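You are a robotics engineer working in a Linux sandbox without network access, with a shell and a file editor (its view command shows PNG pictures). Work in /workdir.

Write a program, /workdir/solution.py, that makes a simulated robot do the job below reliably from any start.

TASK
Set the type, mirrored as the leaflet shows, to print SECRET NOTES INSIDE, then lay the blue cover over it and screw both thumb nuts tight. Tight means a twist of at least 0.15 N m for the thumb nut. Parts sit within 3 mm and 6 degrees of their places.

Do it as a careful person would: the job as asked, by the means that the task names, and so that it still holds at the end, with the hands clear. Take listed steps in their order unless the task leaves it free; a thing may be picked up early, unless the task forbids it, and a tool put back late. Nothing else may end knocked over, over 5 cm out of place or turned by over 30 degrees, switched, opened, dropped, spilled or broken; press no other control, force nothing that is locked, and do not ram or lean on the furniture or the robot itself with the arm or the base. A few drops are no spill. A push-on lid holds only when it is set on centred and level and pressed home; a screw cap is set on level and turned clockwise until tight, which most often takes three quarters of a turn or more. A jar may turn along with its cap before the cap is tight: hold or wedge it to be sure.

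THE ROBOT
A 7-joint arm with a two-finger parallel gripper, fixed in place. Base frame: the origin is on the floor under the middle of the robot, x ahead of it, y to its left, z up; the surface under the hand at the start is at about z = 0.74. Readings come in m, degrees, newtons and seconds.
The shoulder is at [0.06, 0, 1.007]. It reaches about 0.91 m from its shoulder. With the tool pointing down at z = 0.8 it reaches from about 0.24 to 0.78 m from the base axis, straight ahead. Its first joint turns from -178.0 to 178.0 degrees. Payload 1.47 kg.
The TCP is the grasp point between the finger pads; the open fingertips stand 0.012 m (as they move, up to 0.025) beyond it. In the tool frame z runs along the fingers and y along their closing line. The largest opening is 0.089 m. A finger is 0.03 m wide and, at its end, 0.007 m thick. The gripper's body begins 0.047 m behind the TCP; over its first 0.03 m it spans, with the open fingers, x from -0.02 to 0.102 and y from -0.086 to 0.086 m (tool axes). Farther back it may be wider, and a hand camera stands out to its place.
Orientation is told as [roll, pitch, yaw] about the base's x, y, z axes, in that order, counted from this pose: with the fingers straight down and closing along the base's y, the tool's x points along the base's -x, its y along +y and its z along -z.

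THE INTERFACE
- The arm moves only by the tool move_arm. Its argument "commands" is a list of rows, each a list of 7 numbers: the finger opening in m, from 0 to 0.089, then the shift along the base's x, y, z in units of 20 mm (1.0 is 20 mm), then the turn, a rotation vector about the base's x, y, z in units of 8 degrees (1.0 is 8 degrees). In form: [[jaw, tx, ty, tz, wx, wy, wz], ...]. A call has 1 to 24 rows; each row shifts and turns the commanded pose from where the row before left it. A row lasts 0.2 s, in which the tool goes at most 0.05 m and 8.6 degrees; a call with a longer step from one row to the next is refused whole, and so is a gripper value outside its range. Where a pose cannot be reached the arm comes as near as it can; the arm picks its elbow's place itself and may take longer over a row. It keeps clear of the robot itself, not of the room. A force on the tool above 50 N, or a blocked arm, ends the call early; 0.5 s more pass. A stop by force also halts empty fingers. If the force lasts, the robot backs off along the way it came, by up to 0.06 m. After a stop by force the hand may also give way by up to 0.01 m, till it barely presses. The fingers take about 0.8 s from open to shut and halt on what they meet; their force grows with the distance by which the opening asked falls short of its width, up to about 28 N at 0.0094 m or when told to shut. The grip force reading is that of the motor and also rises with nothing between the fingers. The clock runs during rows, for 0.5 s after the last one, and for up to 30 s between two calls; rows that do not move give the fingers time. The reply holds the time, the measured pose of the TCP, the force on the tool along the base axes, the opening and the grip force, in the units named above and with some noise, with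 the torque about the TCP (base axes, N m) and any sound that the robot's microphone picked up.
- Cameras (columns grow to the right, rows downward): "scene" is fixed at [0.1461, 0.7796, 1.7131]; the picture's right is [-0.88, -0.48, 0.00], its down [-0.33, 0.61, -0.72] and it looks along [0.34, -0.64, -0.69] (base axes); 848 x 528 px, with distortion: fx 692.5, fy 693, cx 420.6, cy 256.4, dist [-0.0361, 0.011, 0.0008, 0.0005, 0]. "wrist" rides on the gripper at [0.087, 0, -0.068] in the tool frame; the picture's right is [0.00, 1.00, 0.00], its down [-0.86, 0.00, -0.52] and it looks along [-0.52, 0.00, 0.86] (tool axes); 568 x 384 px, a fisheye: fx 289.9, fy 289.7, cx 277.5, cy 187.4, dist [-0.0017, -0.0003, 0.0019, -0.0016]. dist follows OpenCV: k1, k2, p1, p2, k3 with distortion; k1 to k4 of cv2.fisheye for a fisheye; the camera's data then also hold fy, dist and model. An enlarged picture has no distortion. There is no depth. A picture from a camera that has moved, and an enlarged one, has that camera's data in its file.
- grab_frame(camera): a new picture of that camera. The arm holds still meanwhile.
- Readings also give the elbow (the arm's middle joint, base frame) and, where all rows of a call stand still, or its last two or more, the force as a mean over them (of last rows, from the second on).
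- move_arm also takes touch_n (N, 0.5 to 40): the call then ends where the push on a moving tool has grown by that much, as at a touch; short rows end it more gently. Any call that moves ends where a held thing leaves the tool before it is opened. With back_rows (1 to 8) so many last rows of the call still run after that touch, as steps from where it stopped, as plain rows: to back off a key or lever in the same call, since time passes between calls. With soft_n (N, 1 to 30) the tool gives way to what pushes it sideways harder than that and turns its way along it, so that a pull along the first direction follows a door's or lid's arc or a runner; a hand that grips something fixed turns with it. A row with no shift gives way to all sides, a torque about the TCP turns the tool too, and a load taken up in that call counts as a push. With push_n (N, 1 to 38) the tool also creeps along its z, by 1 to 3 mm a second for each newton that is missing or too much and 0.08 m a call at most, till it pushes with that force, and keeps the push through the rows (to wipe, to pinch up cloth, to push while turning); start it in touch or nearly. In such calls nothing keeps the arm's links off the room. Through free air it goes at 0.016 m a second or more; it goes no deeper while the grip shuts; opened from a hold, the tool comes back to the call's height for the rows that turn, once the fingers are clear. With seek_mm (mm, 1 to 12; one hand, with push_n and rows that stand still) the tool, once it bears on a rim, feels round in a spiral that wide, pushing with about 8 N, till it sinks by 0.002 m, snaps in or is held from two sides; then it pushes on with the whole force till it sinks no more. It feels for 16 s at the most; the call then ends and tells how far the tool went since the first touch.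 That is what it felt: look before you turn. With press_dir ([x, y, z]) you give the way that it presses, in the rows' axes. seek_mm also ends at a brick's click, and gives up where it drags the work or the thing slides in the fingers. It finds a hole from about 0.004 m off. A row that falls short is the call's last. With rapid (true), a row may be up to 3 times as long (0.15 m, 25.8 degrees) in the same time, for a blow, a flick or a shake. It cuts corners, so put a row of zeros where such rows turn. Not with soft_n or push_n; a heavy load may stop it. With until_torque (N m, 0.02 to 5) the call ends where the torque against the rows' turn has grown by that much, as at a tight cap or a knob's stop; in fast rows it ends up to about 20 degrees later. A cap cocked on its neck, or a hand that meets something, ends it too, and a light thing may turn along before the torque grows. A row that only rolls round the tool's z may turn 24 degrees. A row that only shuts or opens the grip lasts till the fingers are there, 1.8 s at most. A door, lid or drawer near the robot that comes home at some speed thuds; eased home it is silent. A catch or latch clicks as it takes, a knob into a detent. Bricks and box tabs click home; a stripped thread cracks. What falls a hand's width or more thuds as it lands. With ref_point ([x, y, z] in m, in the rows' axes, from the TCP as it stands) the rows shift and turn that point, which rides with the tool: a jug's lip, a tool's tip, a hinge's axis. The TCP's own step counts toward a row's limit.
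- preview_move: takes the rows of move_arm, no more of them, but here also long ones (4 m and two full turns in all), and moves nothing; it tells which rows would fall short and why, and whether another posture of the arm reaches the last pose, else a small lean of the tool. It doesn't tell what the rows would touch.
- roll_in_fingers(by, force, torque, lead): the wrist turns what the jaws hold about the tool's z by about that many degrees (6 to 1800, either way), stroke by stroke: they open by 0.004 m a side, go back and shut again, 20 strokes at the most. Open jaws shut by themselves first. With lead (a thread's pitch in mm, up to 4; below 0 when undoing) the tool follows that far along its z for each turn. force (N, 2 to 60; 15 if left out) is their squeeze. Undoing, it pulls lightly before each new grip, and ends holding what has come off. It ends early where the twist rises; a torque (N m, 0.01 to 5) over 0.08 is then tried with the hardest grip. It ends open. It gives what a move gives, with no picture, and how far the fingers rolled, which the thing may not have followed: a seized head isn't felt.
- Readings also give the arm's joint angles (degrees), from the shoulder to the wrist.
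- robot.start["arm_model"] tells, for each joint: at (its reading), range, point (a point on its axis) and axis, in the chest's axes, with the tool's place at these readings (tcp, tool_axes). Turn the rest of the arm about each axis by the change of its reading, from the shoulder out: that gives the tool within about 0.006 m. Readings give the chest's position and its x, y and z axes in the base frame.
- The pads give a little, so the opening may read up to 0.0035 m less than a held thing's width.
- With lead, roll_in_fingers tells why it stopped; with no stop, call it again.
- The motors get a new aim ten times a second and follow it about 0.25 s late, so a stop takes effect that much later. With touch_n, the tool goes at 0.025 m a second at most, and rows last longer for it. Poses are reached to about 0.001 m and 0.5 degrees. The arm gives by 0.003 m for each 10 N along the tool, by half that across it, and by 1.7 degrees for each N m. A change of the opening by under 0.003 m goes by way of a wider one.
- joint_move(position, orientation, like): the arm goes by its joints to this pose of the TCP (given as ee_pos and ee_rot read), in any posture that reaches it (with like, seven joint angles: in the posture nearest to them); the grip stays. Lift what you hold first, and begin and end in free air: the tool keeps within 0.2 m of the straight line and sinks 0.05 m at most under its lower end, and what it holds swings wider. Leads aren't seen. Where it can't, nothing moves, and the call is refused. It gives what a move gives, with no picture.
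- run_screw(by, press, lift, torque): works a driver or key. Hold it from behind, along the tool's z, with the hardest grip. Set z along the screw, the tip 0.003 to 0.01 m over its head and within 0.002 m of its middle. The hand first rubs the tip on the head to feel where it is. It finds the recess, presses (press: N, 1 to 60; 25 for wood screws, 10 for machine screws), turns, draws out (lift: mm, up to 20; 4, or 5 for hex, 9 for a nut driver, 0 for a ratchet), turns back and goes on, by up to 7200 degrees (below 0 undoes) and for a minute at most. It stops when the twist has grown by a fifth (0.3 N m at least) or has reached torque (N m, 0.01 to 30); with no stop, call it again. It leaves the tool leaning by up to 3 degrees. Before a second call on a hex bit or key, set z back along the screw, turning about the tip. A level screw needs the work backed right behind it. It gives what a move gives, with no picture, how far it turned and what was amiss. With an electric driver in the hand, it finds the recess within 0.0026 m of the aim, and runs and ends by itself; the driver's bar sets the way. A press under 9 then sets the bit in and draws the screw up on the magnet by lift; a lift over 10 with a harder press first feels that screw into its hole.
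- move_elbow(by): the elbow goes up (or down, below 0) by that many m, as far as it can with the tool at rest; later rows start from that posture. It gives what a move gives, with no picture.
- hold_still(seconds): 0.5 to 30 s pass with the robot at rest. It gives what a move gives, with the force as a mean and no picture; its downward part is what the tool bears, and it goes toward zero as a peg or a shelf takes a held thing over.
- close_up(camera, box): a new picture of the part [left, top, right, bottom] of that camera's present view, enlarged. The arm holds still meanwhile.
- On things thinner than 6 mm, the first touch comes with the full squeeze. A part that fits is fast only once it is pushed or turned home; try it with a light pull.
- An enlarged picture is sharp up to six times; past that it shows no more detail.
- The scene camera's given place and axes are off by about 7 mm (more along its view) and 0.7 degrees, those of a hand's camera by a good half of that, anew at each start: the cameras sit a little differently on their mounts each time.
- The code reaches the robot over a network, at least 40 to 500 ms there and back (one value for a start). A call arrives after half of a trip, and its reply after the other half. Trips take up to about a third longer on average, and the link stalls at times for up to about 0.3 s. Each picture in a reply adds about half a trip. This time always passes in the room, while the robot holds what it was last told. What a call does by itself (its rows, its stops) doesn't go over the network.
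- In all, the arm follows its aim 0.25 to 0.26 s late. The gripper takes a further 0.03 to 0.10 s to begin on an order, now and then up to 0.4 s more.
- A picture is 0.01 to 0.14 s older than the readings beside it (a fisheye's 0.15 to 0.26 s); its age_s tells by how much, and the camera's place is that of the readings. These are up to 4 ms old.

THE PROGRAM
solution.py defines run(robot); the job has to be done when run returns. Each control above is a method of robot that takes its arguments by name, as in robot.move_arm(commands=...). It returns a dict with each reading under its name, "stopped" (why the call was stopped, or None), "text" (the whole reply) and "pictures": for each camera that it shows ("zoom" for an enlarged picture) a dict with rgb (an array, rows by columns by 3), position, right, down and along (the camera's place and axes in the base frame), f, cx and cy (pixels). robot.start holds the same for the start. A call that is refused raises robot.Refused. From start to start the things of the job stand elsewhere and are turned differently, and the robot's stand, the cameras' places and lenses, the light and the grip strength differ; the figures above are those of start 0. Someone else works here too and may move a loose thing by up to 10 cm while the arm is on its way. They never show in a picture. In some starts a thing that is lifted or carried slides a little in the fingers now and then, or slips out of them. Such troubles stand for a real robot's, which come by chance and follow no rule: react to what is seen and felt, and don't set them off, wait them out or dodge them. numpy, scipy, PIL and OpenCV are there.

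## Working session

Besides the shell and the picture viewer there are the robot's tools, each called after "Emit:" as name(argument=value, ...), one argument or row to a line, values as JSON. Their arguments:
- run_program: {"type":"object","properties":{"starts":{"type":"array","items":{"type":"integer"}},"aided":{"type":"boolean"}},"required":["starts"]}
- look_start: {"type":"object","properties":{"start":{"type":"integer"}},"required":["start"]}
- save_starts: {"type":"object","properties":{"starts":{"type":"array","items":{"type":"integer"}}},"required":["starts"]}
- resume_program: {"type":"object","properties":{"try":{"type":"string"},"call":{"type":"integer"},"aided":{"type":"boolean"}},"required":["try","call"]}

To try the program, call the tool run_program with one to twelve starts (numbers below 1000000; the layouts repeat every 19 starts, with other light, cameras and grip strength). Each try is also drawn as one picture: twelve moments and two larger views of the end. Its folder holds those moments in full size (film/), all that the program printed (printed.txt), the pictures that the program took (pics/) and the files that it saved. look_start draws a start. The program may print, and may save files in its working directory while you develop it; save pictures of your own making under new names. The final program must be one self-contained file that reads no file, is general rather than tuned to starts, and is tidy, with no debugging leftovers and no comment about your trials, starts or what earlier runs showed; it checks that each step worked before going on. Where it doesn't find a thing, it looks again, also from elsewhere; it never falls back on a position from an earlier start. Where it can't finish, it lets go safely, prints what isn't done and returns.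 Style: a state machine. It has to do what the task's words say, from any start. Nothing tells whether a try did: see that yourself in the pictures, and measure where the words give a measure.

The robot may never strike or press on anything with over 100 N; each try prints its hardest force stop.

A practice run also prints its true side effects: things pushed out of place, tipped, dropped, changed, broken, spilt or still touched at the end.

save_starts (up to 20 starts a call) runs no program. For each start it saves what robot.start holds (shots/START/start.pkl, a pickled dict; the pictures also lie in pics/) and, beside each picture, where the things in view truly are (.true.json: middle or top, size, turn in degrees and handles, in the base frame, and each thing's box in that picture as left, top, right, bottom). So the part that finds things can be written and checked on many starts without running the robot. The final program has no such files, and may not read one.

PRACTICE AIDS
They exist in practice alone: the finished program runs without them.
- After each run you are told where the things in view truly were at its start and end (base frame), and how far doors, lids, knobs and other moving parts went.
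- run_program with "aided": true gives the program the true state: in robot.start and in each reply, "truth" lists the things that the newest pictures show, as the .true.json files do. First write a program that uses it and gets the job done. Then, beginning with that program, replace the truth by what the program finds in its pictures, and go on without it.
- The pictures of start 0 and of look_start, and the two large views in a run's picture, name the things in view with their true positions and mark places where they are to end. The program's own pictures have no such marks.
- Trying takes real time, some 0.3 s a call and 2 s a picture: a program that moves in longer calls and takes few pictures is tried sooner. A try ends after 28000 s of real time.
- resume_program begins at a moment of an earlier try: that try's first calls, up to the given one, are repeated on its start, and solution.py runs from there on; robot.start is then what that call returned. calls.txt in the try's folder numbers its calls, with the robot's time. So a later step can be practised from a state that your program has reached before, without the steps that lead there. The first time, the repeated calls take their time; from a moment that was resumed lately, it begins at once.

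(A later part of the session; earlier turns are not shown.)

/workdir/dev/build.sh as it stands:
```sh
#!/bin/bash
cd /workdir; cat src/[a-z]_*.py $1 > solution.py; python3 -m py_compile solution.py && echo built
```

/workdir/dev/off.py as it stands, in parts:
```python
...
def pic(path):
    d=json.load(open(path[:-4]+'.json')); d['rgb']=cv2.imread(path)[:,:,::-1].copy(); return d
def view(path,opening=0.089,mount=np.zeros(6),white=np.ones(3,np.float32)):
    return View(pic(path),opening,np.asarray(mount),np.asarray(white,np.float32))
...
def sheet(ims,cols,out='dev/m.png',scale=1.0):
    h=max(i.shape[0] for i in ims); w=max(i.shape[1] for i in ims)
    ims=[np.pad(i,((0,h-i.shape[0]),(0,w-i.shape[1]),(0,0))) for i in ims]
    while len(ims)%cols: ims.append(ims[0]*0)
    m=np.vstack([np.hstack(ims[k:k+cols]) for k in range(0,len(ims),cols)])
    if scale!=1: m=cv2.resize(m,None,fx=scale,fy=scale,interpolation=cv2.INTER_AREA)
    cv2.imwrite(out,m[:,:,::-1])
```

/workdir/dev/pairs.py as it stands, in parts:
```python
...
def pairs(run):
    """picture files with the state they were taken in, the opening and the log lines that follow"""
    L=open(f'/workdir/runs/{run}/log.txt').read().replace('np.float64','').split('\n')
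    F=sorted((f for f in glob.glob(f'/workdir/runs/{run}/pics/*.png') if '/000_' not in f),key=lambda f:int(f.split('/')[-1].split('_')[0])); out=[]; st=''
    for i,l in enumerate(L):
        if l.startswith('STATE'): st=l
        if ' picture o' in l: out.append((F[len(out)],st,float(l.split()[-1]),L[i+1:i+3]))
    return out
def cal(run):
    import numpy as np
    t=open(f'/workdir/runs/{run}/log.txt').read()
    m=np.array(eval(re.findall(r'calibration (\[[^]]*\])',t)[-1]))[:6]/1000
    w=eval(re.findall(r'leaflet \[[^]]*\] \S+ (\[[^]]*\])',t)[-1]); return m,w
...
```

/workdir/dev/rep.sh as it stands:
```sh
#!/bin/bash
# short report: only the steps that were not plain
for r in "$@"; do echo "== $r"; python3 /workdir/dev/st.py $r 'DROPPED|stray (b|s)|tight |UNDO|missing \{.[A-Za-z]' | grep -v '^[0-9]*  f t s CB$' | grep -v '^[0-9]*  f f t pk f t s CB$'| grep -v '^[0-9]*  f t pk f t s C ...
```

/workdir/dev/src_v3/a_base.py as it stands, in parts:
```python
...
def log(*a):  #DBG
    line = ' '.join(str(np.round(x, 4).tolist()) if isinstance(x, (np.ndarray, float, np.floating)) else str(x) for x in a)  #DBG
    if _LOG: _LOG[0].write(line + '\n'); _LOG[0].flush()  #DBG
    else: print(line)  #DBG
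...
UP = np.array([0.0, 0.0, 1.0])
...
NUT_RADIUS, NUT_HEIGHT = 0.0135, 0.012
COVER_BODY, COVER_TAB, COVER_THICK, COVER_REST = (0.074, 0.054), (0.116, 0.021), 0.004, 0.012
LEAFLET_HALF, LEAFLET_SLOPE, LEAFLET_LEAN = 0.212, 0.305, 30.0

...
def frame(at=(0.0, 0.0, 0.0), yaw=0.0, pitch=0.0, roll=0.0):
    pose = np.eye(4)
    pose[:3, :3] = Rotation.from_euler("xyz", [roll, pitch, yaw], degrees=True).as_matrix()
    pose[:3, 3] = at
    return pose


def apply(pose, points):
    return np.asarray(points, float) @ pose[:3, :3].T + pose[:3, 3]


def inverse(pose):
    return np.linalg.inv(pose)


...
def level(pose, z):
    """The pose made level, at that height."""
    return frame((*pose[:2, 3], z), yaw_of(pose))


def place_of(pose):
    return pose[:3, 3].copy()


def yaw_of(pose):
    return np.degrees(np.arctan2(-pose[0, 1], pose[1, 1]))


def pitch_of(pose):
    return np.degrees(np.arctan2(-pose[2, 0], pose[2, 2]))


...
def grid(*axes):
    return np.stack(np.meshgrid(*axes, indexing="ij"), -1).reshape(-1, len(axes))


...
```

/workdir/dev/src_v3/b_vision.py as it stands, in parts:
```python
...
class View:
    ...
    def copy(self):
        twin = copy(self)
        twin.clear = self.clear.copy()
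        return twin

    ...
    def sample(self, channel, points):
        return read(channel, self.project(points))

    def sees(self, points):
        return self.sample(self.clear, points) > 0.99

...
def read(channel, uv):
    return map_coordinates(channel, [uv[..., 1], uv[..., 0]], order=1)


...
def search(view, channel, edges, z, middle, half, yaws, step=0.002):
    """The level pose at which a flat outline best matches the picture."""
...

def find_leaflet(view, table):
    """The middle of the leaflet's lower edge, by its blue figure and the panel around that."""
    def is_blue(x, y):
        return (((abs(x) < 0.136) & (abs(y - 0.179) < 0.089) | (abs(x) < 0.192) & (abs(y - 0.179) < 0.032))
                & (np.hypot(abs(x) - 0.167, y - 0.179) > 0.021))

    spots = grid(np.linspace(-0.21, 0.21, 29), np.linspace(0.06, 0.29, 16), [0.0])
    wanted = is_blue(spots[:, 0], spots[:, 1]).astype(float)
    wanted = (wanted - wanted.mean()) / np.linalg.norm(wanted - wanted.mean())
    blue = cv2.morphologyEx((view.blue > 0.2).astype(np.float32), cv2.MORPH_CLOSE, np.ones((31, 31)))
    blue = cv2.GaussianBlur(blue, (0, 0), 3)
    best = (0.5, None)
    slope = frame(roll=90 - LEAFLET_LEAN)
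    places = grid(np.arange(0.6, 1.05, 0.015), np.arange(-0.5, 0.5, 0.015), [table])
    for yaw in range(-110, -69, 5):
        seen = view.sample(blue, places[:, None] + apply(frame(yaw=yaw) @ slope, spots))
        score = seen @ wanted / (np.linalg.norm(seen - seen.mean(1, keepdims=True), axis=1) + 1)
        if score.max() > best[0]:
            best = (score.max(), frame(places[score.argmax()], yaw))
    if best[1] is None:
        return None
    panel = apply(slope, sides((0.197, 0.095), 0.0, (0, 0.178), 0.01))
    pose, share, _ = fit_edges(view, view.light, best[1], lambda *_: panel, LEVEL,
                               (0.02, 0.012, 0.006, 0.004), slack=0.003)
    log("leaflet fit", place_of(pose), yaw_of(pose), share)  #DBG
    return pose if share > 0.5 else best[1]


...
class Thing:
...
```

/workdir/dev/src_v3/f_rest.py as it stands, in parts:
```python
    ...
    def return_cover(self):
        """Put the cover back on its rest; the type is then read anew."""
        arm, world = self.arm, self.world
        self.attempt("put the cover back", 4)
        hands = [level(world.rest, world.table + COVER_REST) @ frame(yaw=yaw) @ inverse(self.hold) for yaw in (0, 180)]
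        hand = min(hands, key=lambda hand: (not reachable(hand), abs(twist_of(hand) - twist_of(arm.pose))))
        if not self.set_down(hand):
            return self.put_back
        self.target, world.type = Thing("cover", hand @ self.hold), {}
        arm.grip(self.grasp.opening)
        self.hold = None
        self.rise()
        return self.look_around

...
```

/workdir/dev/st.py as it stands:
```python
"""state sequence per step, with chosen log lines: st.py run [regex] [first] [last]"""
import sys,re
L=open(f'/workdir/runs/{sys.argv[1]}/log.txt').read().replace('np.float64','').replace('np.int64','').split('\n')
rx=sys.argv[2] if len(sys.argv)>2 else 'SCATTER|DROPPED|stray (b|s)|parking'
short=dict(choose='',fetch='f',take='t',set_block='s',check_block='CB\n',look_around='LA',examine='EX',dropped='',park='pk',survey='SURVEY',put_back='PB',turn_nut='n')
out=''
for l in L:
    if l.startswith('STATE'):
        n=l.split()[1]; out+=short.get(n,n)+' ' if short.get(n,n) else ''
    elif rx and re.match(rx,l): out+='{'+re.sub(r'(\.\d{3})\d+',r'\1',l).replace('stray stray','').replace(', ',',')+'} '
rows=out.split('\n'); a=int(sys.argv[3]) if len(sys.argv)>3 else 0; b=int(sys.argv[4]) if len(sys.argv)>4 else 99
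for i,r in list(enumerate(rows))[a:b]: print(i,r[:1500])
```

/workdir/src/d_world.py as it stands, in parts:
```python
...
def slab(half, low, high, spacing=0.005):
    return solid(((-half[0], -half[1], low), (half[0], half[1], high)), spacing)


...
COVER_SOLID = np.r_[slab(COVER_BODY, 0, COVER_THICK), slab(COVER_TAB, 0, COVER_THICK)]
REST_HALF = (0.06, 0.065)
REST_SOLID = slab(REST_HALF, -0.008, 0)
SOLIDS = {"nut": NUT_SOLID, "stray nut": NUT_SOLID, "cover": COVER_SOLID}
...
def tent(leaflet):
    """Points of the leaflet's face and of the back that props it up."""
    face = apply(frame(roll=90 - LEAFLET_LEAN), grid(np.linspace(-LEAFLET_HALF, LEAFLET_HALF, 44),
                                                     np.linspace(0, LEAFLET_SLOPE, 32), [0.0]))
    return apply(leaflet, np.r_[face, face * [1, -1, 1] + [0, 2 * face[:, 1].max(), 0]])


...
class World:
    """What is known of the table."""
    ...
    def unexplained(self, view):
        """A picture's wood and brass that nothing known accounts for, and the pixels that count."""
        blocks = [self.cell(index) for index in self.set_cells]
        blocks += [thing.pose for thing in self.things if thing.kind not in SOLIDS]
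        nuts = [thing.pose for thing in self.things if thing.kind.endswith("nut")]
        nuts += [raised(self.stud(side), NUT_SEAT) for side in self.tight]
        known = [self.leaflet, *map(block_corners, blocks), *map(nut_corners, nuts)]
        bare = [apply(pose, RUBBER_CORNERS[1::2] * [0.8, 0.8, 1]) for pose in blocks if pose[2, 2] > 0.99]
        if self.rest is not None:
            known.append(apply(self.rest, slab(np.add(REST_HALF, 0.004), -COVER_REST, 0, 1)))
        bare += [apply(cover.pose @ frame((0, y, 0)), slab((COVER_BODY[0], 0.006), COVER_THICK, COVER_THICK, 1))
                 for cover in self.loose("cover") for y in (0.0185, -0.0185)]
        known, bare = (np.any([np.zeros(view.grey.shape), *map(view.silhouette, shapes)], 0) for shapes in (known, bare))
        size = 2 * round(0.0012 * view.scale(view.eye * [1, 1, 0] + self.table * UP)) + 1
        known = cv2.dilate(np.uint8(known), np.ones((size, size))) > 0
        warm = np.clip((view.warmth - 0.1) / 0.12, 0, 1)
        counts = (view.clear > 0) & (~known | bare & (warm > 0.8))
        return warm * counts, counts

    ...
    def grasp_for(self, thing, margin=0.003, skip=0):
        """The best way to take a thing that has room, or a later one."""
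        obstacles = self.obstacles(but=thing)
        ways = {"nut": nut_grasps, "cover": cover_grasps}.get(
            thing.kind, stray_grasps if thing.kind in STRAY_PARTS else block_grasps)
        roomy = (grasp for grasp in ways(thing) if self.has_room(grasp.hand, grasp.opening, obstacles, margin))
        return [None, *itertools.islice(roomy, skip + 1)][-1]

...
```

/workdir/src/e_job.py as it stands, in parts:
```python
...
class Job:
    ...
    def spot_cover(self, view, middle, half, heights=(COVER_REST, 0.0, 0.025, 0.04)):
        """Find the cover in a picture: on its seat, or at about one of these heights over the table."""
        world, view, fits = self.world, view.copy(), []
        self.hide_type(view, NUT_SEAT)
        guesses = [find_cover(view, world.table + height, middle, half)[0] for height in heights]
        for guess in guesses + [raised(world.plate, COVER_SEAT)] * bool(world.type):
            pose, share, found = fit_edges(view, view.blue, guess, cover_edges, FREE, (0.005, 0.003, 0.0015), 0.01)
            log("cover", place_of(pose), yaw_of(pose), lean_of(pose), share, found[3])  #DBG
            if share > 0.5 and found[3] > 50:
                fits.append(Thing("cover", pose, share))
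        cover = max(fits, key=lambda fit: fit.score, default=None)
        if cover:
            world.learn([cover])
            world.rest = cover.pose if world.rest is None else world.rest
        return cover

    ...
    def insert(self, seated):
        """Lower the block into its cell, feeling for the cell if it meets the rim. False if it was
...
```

View /workdir/dev/m.png

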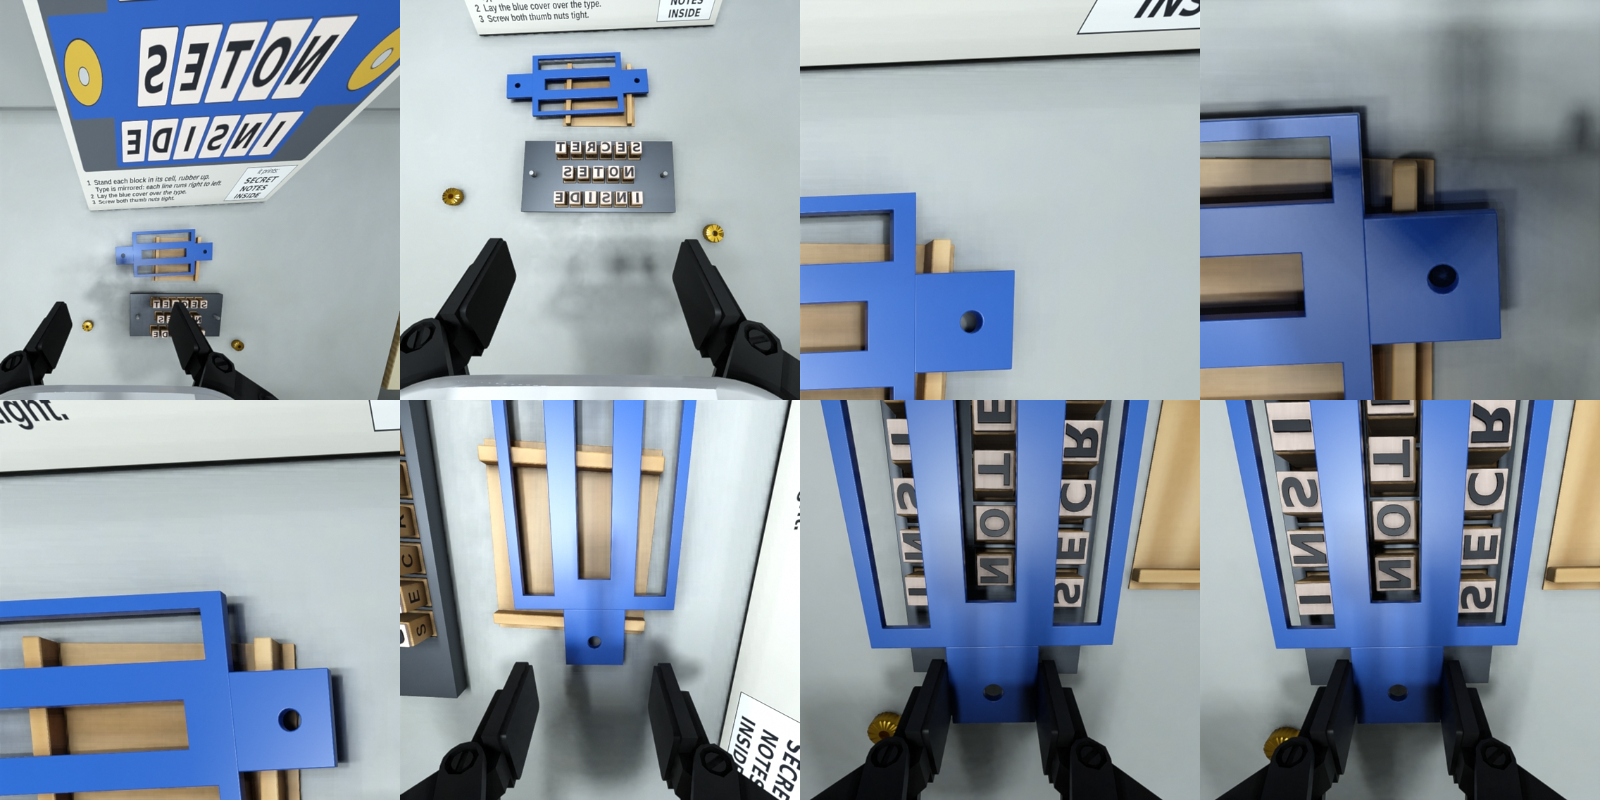

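```bash
cd /workdir; grep -n "^cover " runs/028_start17/log.txt | head -8; python3 - <<'E'
import cv2,numpy as np,glob
ims=[]
for k in (17,):
    fs=sorted(glob.glob(f'/workdir/runs/028_start{k}/pics/*_wrist.png'))
    print(fs)
    for f in fs[1:3]:
        ims.append(cv2.resize(cv2.imread(f),None,fx=1.3,fy=1.3))
cv2.imwrite('/workdir/dev/m.png',np.hstack(ims))
E
```

```text
42:cover [0.7269, 0.1154, 0.7505] -86.8153 0.4205 0.9561 296
43:cover [0.7269, 0.1154, 0.7505] -86.8153 0.4205 0.9561 296
44:cover [0.7269, 0.1154, 0.7505] -86.8153 0.4205 0.9561 296
45:cover [0.7269, 0.1153, 0.7502] -86.7562 0.5392 0.9088 296
961:cover [0.726, 0.1154, 0.7527] -87.0433 0.1902 0.7191 178
962:cover [0.5706, 0.0798, 0.7559] -89.8466 0.0 0.0 22
971:cover [0.7268, 0.1158, 0.7519] -87.0262 0.437 0.9459 296
972:cover [0.7268, 0.1158, 0.7519] -87.0253 0.4377 0.9459 296
['/workdir/runs/028_start17/pics/000_wrist.png', '/workdir/runs/028_start17/pics/004_wrist.png', '/workdir/runs/028_start17/pics/008_wrist.png']
```

View /workdir/dev/m.png

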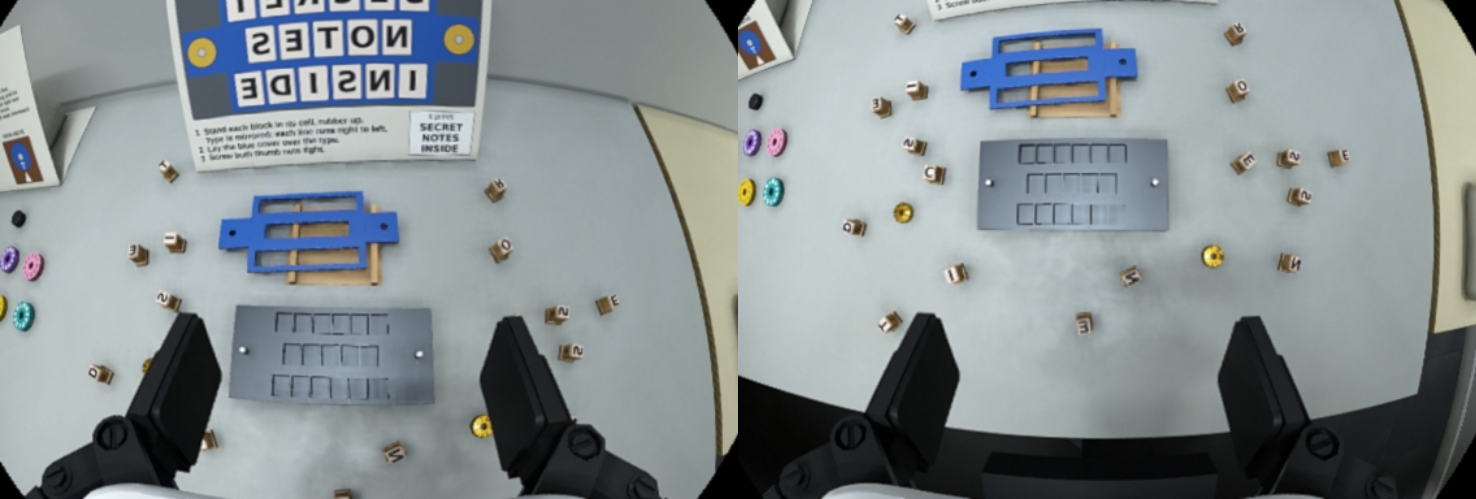

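```bash
cd /workdir; cat dev/pairs.py; cat > dev/t64.py <<'E'
import sys,re; sys.path.insert(0,'dev')
from off import *; from pairs import *
ims=[]
for run in ('028_start17','028_start18','028_start16','024_start12','024_start13','024_start14','023_start2','023_start11'):
    A=pairs(run); mount=cal(run)
    p=[p for p in A if 'survey' in p[1]][0]
    t=open(f'runs/{run}/log.txt').read(); m=re.search(r'^cover (\[[^]]*\]) (\S+)',t,re.M); cover=frame(eval(m.group(1)),float(m.group(2)))
    mm=mount[0] if isinstance(mount,tuple) else mount
    v=view(p[0],p[2],mm)
    pts=apply(cover,grid(np.arange(-0.13,0.13,0.0007),np.arange(-0.13,0.13,0.0007),[0.0]))
    n=int(len(pts)**.5)
    im=np.stack([v.sample(v.picture['rgb'][...,c].astype(np.float32),pts).reshape(n,n).T[::-1] for c in range(3)],-1).astype(np.uint8).copy()
    for k in range(-12,13,2):
        c=int((k*0.01+0.13)/0.0007); cv2.line(im,(c,0),(c,8 if k else 20),(255,0,0)); cv2.line(im,(0,n-1-c),(8 if k else 20,n-1-c),(255,0,0))
    ims.append(im)
sheet(ims,4)
E
python3 dev/t64.py
```

```text
import re,glob,sys
def pairs(run):
    """picture files with the state they were taken in, the opening and the log lines that follow"""
    L=open(f'/workdir/runs/{run}/log.txt').read().replace('np.float64','').split('\n')
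    F=sorted((f for f in glob.glob(f'/workdir/runs/{run}/pics/*.png') if '/000_' not in f),key=lambda f:int(f.split('/')[-1].split('_')[0])); out=[]; st=''
    for i,l in enumerate(L):
        if l.startswith('STATE'): st=l
        if ' picture o' in l: out.append((F[len(out)],st,float(l.split()[-1]),L[i+1:i+3]))
    return out
def cal(run):
    import numpy as np
    t=open(f'/workdir/runs/{run}/log.txt').read()
    m=np.array(eval(re.findall(r'calibration (\[[^]]*\])',t)[-1]))[:6]/1000
    w=eval(re.findall(r'leaflet \[[^]]*\] \S+ (\[[^]]*\])',t)[-1]); return m,w
if __name__=='__main__':
    for p in pairs(sys.argv[1]):
        if sys.argv[2] in p[1]: print(p[0].split('/')[-1],p[1][6:30],p[3][0][:90])
```

View /workdir/dev/m.png

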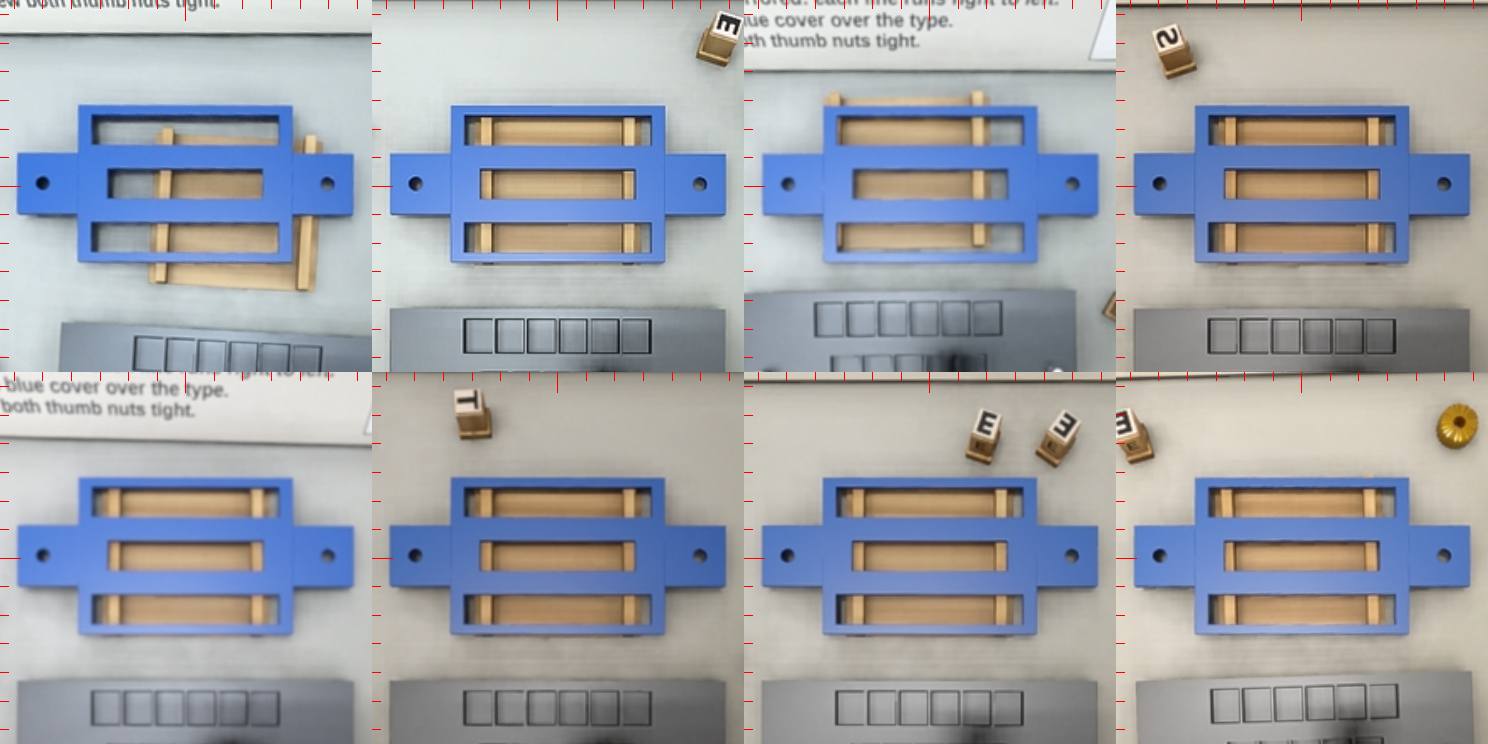

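```bash
cd /workdir; python3 - <<'E'
import sys; sys.path.insert(0,'dev'); from ed import *
sub(A,"COVER_BODY, COVER_TAB, COVER_THICK, COVER_REST = (0.074, 0.054), (0.116, 0.021), 0.004, 0.012\n",
"COVER_BODY, COVER_TAB, COVER_THICK = (0.074, 0.054), (0.116, 0.021), 0.004\nREST_HALF, COVER_REST = (0.058, 0.056), 0.012\n")
sub(D,"REST_HALF = (0.06, 0.065)\n","")
sub(D,"slab(np.add(REST_HALF, 0.004), -COVER_REST, 0, 1)","slab(np.add(REST_HALF, 0.009), -COVER_REST, 0, 1)")
sub(B,'''def find_leaflet(view, table):''','''def find_rest(view, cover, table):
    """The top of the wooden rest, which shows through the cover's slots and beside it."""
    step = 0.002
    line = np.arange(-80, 81) * step
    spots = apply(level(cover, table + COVER_REST - 0.004), grid(line, line, [0.0]))
    warmth = view.sample(view.warmth, spots)
    votes = view.sees(spots) * (1.0 * (warmth > 0.12) - 0.5 * (abs(warmth) < 0.08))
    box = [2 * round(half / step) + 1 for half in REST_HALF[::-1]]
    score = cv2.GaussianBlur(cv2.blur(votes.reshape(len(line), -1), box), (0, 0), 3)
    return frame(spots[score.argmax()] + 0.004 * UP, yaw_of(cover))


def find_leaflet(view, table):''')
sub(E,'''            world.rest = cover.pose if world.rest is None else world.rest
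''','''            if world.rest is None:
                world.rest = find_rest(view, cover.pose, world.table)
                log("rest", place_of(world.rest))  #DBG
''')
sub(F,"level(world.rest, world.table + COVER_REST) @ frame(yaw=yaw)","world.rest @ frame(yaw=yaw)")
E
cat > dev/t65.py <<'E'
import sys,re; sys.path.insert(0,'dev')
from off import *; from pairs import *
ims=[]
for run in ('028_start17','028_start18','028_start16','024_start12','024_start13','024_start14','023_start2','023_start11'):
    A=pairs(run); mm,wh=cal(run)
    p=[p for p in A if 'survey' in p[1]][0]
    t=open(f'runs/{run}/log.txt').read(); m=re.search(r'^cover (\[[^]]*\]) (\S+)',t,re.M); cover=frame(eval(m.group(1)),float(m.group(2)))
    v=view(p[0],p[2],mm,wh)
    r=find_rest(v,cover,0.7403)
    pl=re.findall(r'^calibration .*(\[[^]]*\]) (\S+)$',t,re.M)[-1]
    w=World(); w.table=0.7403; w.plate=frame(eval(pl[0]),float(pl[1])); w.rest=r
    lf=re.findall(r'^leaflet fit (\[[^]]*\]) (\S+)',t,re.M)[-1]; w.leaflet=tent(frame(eval(lf[0]),float(lf[1])))
    th=Thing('cover',level(cover,0.7523)); g=w.grasp_for(th)
    print(run,(apply(inverse(cover),place_of(r))*1000).round(1),(apply(inverse(w.plate),place_of(r))*1000).round(1), g and (place_of(g.hand).round(3),round(yaw_of(g.hand)),round(pitch_of(g.hand))))
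E
python3 dev/t65.py; grep -n "REST_HALF\|world.rest\|self.rest" src/*.py
```

```text
028_start17 [ 34.  -18.    1.8] [ -0.3 140.3  11.9] (array([0.722, 0.209, 0.77 ]), 93, 0)
028_start18 [0.  2.  0.5] [  0.4 144.5  11.7] (array([ 0.714, -0.063,  0.77 ]), -90, 0)
028_start16 [-14.    6.    1.7] [  1.6 136.3  12.3] (array([ 0.699, -0.179,  0.77 ]), -91, 0)
024_start12 [0.  2.  1.3] [ -0.2 144.2  11.9] (array([ 0.712, -0.114,  0.77 ]), -90, 0)
024_start13 [-0.   2.   2.9] [ -0.5 144.2  12.8] (array([ 0.661, -0.015,  0.77 ]), -90, 0)
024_start14 [-0.   2.   1.9] [1.000e-01 1.446e+02 1.220e+01] (array([ 0.713, -0.215,  0.77 ]), -90, 0)
023_start2 [0.  2.  1.5] [  0.6 144.2  12. ] (array([ 0.664, -0.015,  0.77 ]), -90, 0)
023_start11 [-2.   2.   1.1] [-1.000e-01  1.412e+02  1.180e+01] (array([ 0.706, -0.065,  0.77 ]), -92, 0)
src/a_base.py:54:REST_HALF, COVER_REST = (0.058, 0.056), 0.012
src/b_vision.py:267:    box = [2 * round(half / step) + 1 for half in REST_HALF[::-1]]
src/d_world.py:16:REST_SOLID = slab(REST_HALF, -0.008, 0)
src/d_world.py:154:        self.plate = self.rest = None
src/d_world.py:185:        spreads = [(self.plate, PLATE_HALF), (self.rest, REST_HALF)]
src/d_world.py:203:        if self.rest is not None:
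src/d_world.py:204:            known.append(apply(self.rest, slab(np.add(REST_HALF, 0.009), -COVER_REST, 0, 1)))
src/d_world.py:221:        if self.rest is not None:
src/d_world.py:222:            clouds.append(apply(self.rest, REST_SOLID))
src/e_job.py:143:            if world.rest is None:
src/e_job.py:144:                world.rest = find_rest(view, cover.pose, world.table)
src/e_job.py:145:                log("rest", place_of(world.rest))  #DBG
src/f_rest.py:72:        hands = [world.rest @ frame(yaw=yaw) @ inverse(self.hold) for yaw in (0, 180)]
```

```bash
cd /workdir; sh dev/build.sh; python3 -c "import solution"
```

```text
built
```

Emit:
run_program(
  starts=[34,35,36,29],
)

```text
start 34: the program ran to its end; ended at 1415 s after 712 calls; force stops 0; side effects: none; picture: runs/029_start34/film.png
truly, at the start (base frame, m): type block middle [0.568, 0.051, 0.756], turned -82.0 degrees; type block middle [0.392, -0.008, 0.756], turned -119.0 degrees; type block middle [0.557, 0.6, 0.756], turned 120.0 degrees; type block middle [0.421, -0.059, 0.756], turned 23.0 degrees; type block middle [0.697, 0.107, 0.756], turned -85.0 degrees; type block middle [0.62, 0.461, 0.756], turned 161.0 degrees; type block middle [0.366, 0.254, 0.756], turned -113.0 degrees; type block middle [0.572, 0.109, 0.756], turned 55.0 degrees; type block middle [0.383, 0.55, 0.756], turned -52.0 degrees; type block middle [0.519, 0.447, 0.756], turned -5.0 degrees; type block middle [0.468, 0.083, 0.756], turned -99.0 degrees; type block middle [0.757, 0.411, 0.756], turned -156.0 degrees; type block middle [0.714, 0.028, 0.756], turned -170.0 degrees; type block middle [0.571, 0.437, 0.756], turned 96.0 degrees; type block middle [0.412, 0.301, 0.756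], turned 43.0 degrees; type block middle [0.73, 0.48, 0.756], turned 58.0 degrees
truly, at the end (base frame, m): type block middle [0.482, 0.268, 0.764], turned -90.0 degrees; type block middle [0.519, 0.301, 0.764], turned -90.0 degrees; type block middle [0.556, 0.268, 0.764], turned -90.0 degrees; type block middle [0.556, 0.289, 0.764], turned -90.0 degrees; type block middle [0.556, 0.312, 0.764], turned -90.0 degrees; type block middle [0.519, 0.279, 0.764], turned -90.0 degrees; type block middle [0.519, 0.235, 0.764], turned 90.0 degrees; type block middle [0.519, 0.257, 0.764], turned -90.0 degrees; type block middle [0.556, 0.333, 0.764], turned -90.0 degrees; type block middle [0.556, 0.246, 0.764], turned -90.0 degrees; type block middle [0.519, 0.323, 0.764], turned -90.0 degrees; type block middle [0.482, 0.29, 0.764], turned -90.0 degrees; type block middle [0.482, 0.246, 0.764], turned -90.0 degrees; type block middle [0.556, 0.224, 0.764], turned -90.0 degrees; type block middle [0.481, 0.224, 0.764], turned 90.0 degrees; type block middle [0.482, 0.312, 0.764], turned -90.0 degrees
The type is set, the cover lies on it and both thumb nuts are tight.

start 35: the program ran to its end; ended at 1359 s after 686 calls; force stops 0; side effects: none; picture: runs/029_start35/film.png
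truly, at the start (base frame, m): type block middle [0.448, -0.03, 0.756], turned 33.0 degrees; type block middle [0.612, -0.223, 0.756], turned 149.0 degrees; type block middle [0.782, 0.191, 0.756], turned -178.0 degrees; type block middle [0.417, -0.162, 0.756], turned 69.0 degrees; type block middle [0.406, -0.1, 0.756], turned 125.0 degrees; type block middle [0.561, 0.214, 0.756], turned -142.0 degrees; type block middle [0.575, -0.331, 0.756], turned -179.0 degrees; type block middle [0.399, -0.335, 0.756], turned -20.0 degrees; type block middle [0.672, 0.163, 0.756], turned -94.0 degrees; type block middle [0.457, 0.184, 0.756], turned -136.0 degrees; type block middle [0.452, -0.376, 0.756], turned 120.0 degrees; type block middle [0.483, 0.129, 0.756], turned 61.0 degrees; type block middle [0.629, -0.354, 0.756], turned -88.0 degrees; type block middle [0.86, 0.165, 0.756], turned -72.0 degrees; type block middle [0.651, 0.31, 0.756], turned -8.0 degrees; type block middle [0.751, 0.072, 0.756], turned 96.0 degrees
truly, at the end (base frame, m): type block middle [0.604, -0.126, 0.764], turned -91.0 degrees; type block middle [0.605, -0.105, 0.764], turned -91.0 degrees; type block middle [0.605, -0.083, 0.764], turned -91.0 degrees; type block middle [0.605, -0.061, 0.764], turned -91.0 degrees; type block middle [0.606, -0.039, 0.764], turned -91.0 degrees; type block middle [0.568, -0.071, 0.764], turned -91.0 degrees; type block middle [0.567, -0.115, 0.764], turned 89.0 degrees; type block middle [0.568, -0.093, 0.764], turned 89.0 degrees; type block middle [0.606, -0.017, 0.764], turned -91.0 degrees; type block middle [0.568, -0.049, 0.764], turned -91.0 degrees; type block middle [0.569, -0.027, 0.764], turned -91.0 degrees; type block middle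 [0.53, -0.125, 0.764], turned -91.0 degrees; type block middle [0.531, -0.103, 0.764], turned 89.0 degrees; type block middle [0.531, -0.081, 0.764], turned -91.0 degrees; type block middle [0.531, -0.059, 0.764], turned 89.0 degrees; type block middle [0.532, -0.038, 0.764], turned -91.0 degrees
The type is set, the cover lies on it and both thumb nuts are tight.

start 36: the program ran to its end; ended at 1311 s after 752 calls; force stops 0; side effects: none; picture: runs/029_start36/film.png
truly, at the start (base frame, m): type block middle [0.612, -0.203, 0.756], turned -10.0 degrees; type block middle [0.602, -0.136, 0.756], turned 39.0 degrees; type block middle [0.586, 0.258, 0.756], turned 82.0 degrees; type block middle [0.792, -0.142, 0.756], turned 120.0 degrees; type block middle [0.621, -0.289, 0.756], turned 105.0 degrees; type block middle [0.826, 0.341, 0.756], turned -36.0 degrees; type block middle [0.458, 0.008, 0.756], turned 26.0 degrees; type block middle [0.701, -0.135, 0.756], turned -68.0 degrees; type block middle [0.389, 0.328, 0.756], turned 42.0 degrees; type block middle [0.689, 0.354, 0.756], turned -79.0 degrees; type block middle [0.561, -0.217, 0.756], turned 164.0 degrees; type block middle [0.707, 0.298, 0.756], turned 1.0 degrees; type block middle [0.474, -0.201, 0.756], turned -105.0 degrees; type block middle [0.626, 0.291, 0.756], turned -14.0 degrees; type block middle [0.459, 0.225, 0.756], turned 110.0 degrees; type block middle [0.519, 0.386, 0.756], turned 159.0 degrees
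truly, at the end (base frame, m): type block middle [0.531, 0.069, 0.764], turned -91.0 degrees; type block middle [0.606, 0.111, 0.764], turned -91.0 degrees; type block middle [0.605, 0.067, 0.764], turned -91.0 degrees; type block middle [0.606, 0.09, 0.764], turned -92.0 degrees; type block middle [0.569, 0.101, 0.764], turned -91.0 degrees; type block middle [0.568, 0.079, 0.764], turned -92.0 degrees; type block middle [0.567, 0.035, 0.764], turned -91.0 degrees; type block middle [0.568, 0.057, 0.764], turned 89.0 degrees; type block middle [0.606, 0.133, 0.764], turned -91.0 degrees; type block middle [0.533, 0.135, 0.764], turned -91.0 degrees; type block middle [0.604, 0.024, 0.764], turned -91.0 degrees; type block middle [0.531, 0.091, 0.764], turned -91.0 degrees; type block middle [0.531, 0.047, 0.764], turned 89.0 degrees; type block middle [0.569, 0.123, 0.764], turned -91.0 degrees; type block middle [0.53, 0.025, 0.764], turned -91.0 degrees; type block middle [0.532, 0.113, 0.764], turned -91.0 degrees
The type is set, the cover lies on it and both thumb nuts are tight.

start 29: the program ran to its end; ended at 1295 s after 737 calls; force stops 0; side effects: none; picture: runs/029_start29/film.png
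truly, at the start (base frame, m): type block middle [0.452, -0.295, 0.756], turned -61.0 degrees; type block middle [0.414, 0.019, 0.756], turned -153.0 degrees; type block middle [0.585, 0.243, 0.756], turned -127.0 degrees; type block middle [0.577, -0.07, 0.756], turned -175.0 degrees; type block middle [0.499, -0.121, 0.756], turned 11.0 degrees; type block middle [0.582, 0.375, 0.756], turned 44.0 degrees; type block middle [0.672, -0.254, 0.756], turned 140.0 degrees; type block middle [0.431, 0.082, 0.756], turned -51.0 degrees; type block middle [0.365, 0.248, 0.756], turned -172.0 degrees; type block middle [0.621, 0.444, 0.756], turned 75.0 degrees; type block middle [0.498, -0.203, 0.756], turned 85.0 degrees; type block middle [0.522, 0.228, 0.756], turned 53.0 degrees; type block middle [0.427, 0.185, 0.756], turned -34.0 degrees; type block middle [0.721, 0.378, 0.756], turned 131.0 degrees; type block middle [0.439, 0.337, 0.756], turned -140.0 degrees; type block middle [0.39, 0.45, 0.756], turned 119.0 degrees
truly, at the end (base frame, m): type block middle [0.518, 0.124, 0.764], turned -91.0 degrees; type block middle [0.553, 0.046, 0.764], turned -92.0 degrees; type block middle [0.554, 0.068, 0.764], turned -91.0 degrees; type block middle [0.555, 0.09, 0.764], turned -91.0 degrees; type block middle [0.555, 0.112, 0.764], turned -91.0 degrees; type block middle [0.517, 0.08, 0.764], turned -91.0 degrees; type block middle [0.479, 0.048, 0.764], turned -91.0 degrees; type block middle [0.517, 0.058, 0.764], turned -91.0 degrees; type block middle [0.556, 0.134, 0.764], turned -91.0 degrees; type block middle [0.481, 0.136, 0.764], turned -91.0 degrees; type block middle [0.553, 0.024, 0.764], turned -91.0 degrees; type block middle [0.479, 0.026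, 0.764], turned 89.0 degrees; type block middle [0.516, 0.036, 0.764], turned 88.0 degrees; type block middle [0.48, 0.07, 0.764], turned -91.0 degrees; type block middle [0.48, 0.092, 0.764], turned -91.0 degrees; type block middle [0.481, 0.114, 0.764], turned -91.0 degrees
The type is set, the cover lies on it and both thumb nuts are tight.
```

```bash
cd /workdir; W=400 sh dev/rep.sh 029_start34 029_start35 029_start36 029_start29 | cut -c1-400; cat > dev/ends.py <<'E'
import sys,re; sys.path.insert(0,'dev')
from off import *; from pairs import *
import glob
ims=[]
for run in sys.argv[1:]:
    A=pairs(run); mm,wh=cal(run); p=A[-1]
    t=open(f'runs/{run}/log.txt').read(); m=re.findall(r'^plate (\[[^]]*\]) (\S+) share',t,re.M)[-1]
    plate=frame((*np.array(eval(m[0]))/1000,0.7403),float(m[1]))
    v=view(p[0],p[2],mm,wh)
    xs,ys=np.arange(-0.135,0.135,0.00055),np.arange(-0.075,0.075,0.00055)
    pts=apply(plate,grid(xs,ys,[0.03]))
    im=np.stack([v.sample(v.picture['rgb'][...,c].astype(np.float32),pts).reshape(len(xs),len(ys)).T[::-1] for c in range(3)],-1).astype(np.uint8).copy()
    cv2.putText(im,run,(5,15),0,0.5,(255,0,0),1); ims.append(im)
sheet(ims,2 if len(ims)<5 else 3)
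E
python3 dev/ends.py 029_start34 029_start35 029_start36 029_start29
```

```text
== 029_start34
0 locate calibrate SURVEY f t s CB
8  f t LA f t pk f t s CB
17  check_type f t carry_cover lay_cover check_cover f t start_nut thread_nut n n n n n n tighten_nut {tight False -0.000 120.0} n tighten_nut {tight True 0.000 17.0} f t pk f t start_nut thread_nut n n n n n n tighten_nut {tight False -0.000 120.0} n tighten_nut {tight True 0.000 2.0} finish 
== 029_start35
0 locate calibrate SURVEY f t s CB
1  f t s s CB
2  f t LA f t pk f t s CB
6  f f t s CB
13  f t pk f f t s CB
14  f f t s CB
17  check_type f t carry_cover lay_cover check_cover f t start_nut thread_nut n n n n n n n tighten_nut {tight False 0.000 120.0} n tighten_nut {tight True 0.000 2.0} f t start_nut thread_nut n n n n n n tighten_nut {tight False 0.000 120.0} n tighten_nut {tight True 0.000 17.0} finish 
== 029_start36
0 locate calibrate SURVEY f t s CB
7  f t LA f t pk f t s CB
17  check_type f t carry_cover lay_cover check_cover f t start_nut thread_nut n n n n n n n tighten_nut {tight False -0.000 120.0} n tighten_nut {tight True 0.000 32.0} f t start_nut thread_nut n n n n n n tighten_nut {tight False -0.000 120.0} n tighten_nut {tight False -0.000 120.0} n tighten_nut {tight False 0.000 120.0} n tighten_nut {tight True 0.000 21.0} finish 
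== 029_start29
0 locate calibrate SURVEY f t s CB
11  f f f LA EX f f t s CB
17  check_type f t carry_cover lay_cover check_cover f t start_nut thread_nut n n n n n n n tighten_nut {tight False 0.000 120.0} n tighten_nut {tight True 0.000 22.0} f t pk f t start_nut thread_nut n n n n n n n tighten_nut {tight False 0.000 120.0} n tighten_nut {tight True -0.0 17.0} finish 
```

View /workdir/dev/m.png

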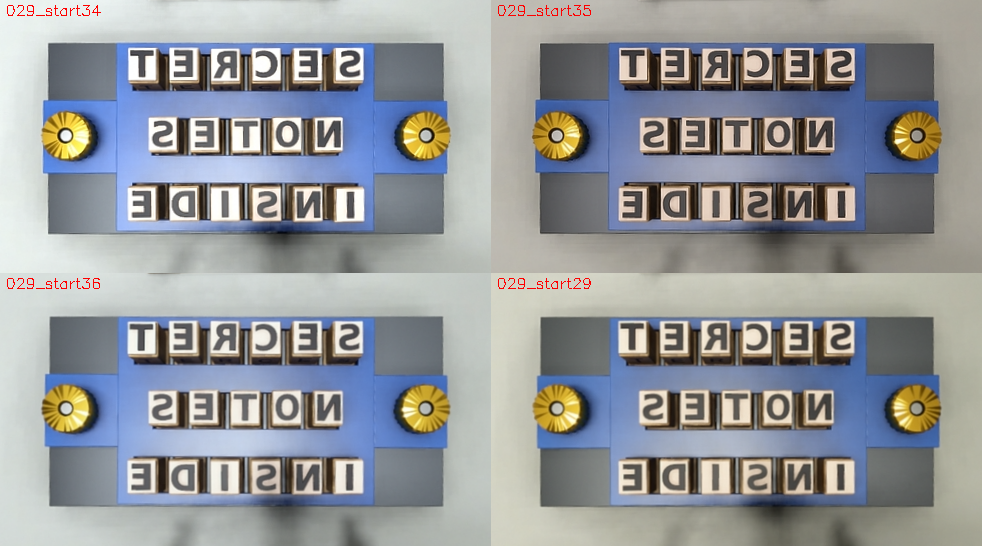

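```bash
cd /workdir; cat > dev/t66.py <<'E'
import sys,re; sys.path.insert(0,'dev')
from off import *; from pairs import *
ims=[]
for run in ('029_start35','029_start34'):
    A=pairs(run); P=[p for p in A if 'check_block' in p[1]]
    for k in (11,12,13):
        im=pic(P[k][0])['rgb']; im=(255*(im/255.)**0.6).astype(np.uint8); ims.append(cv2.resize(im,(520,520)))
sheet(ims,3)
E
python3 dev/t66.py
```

```text
(no output)
```

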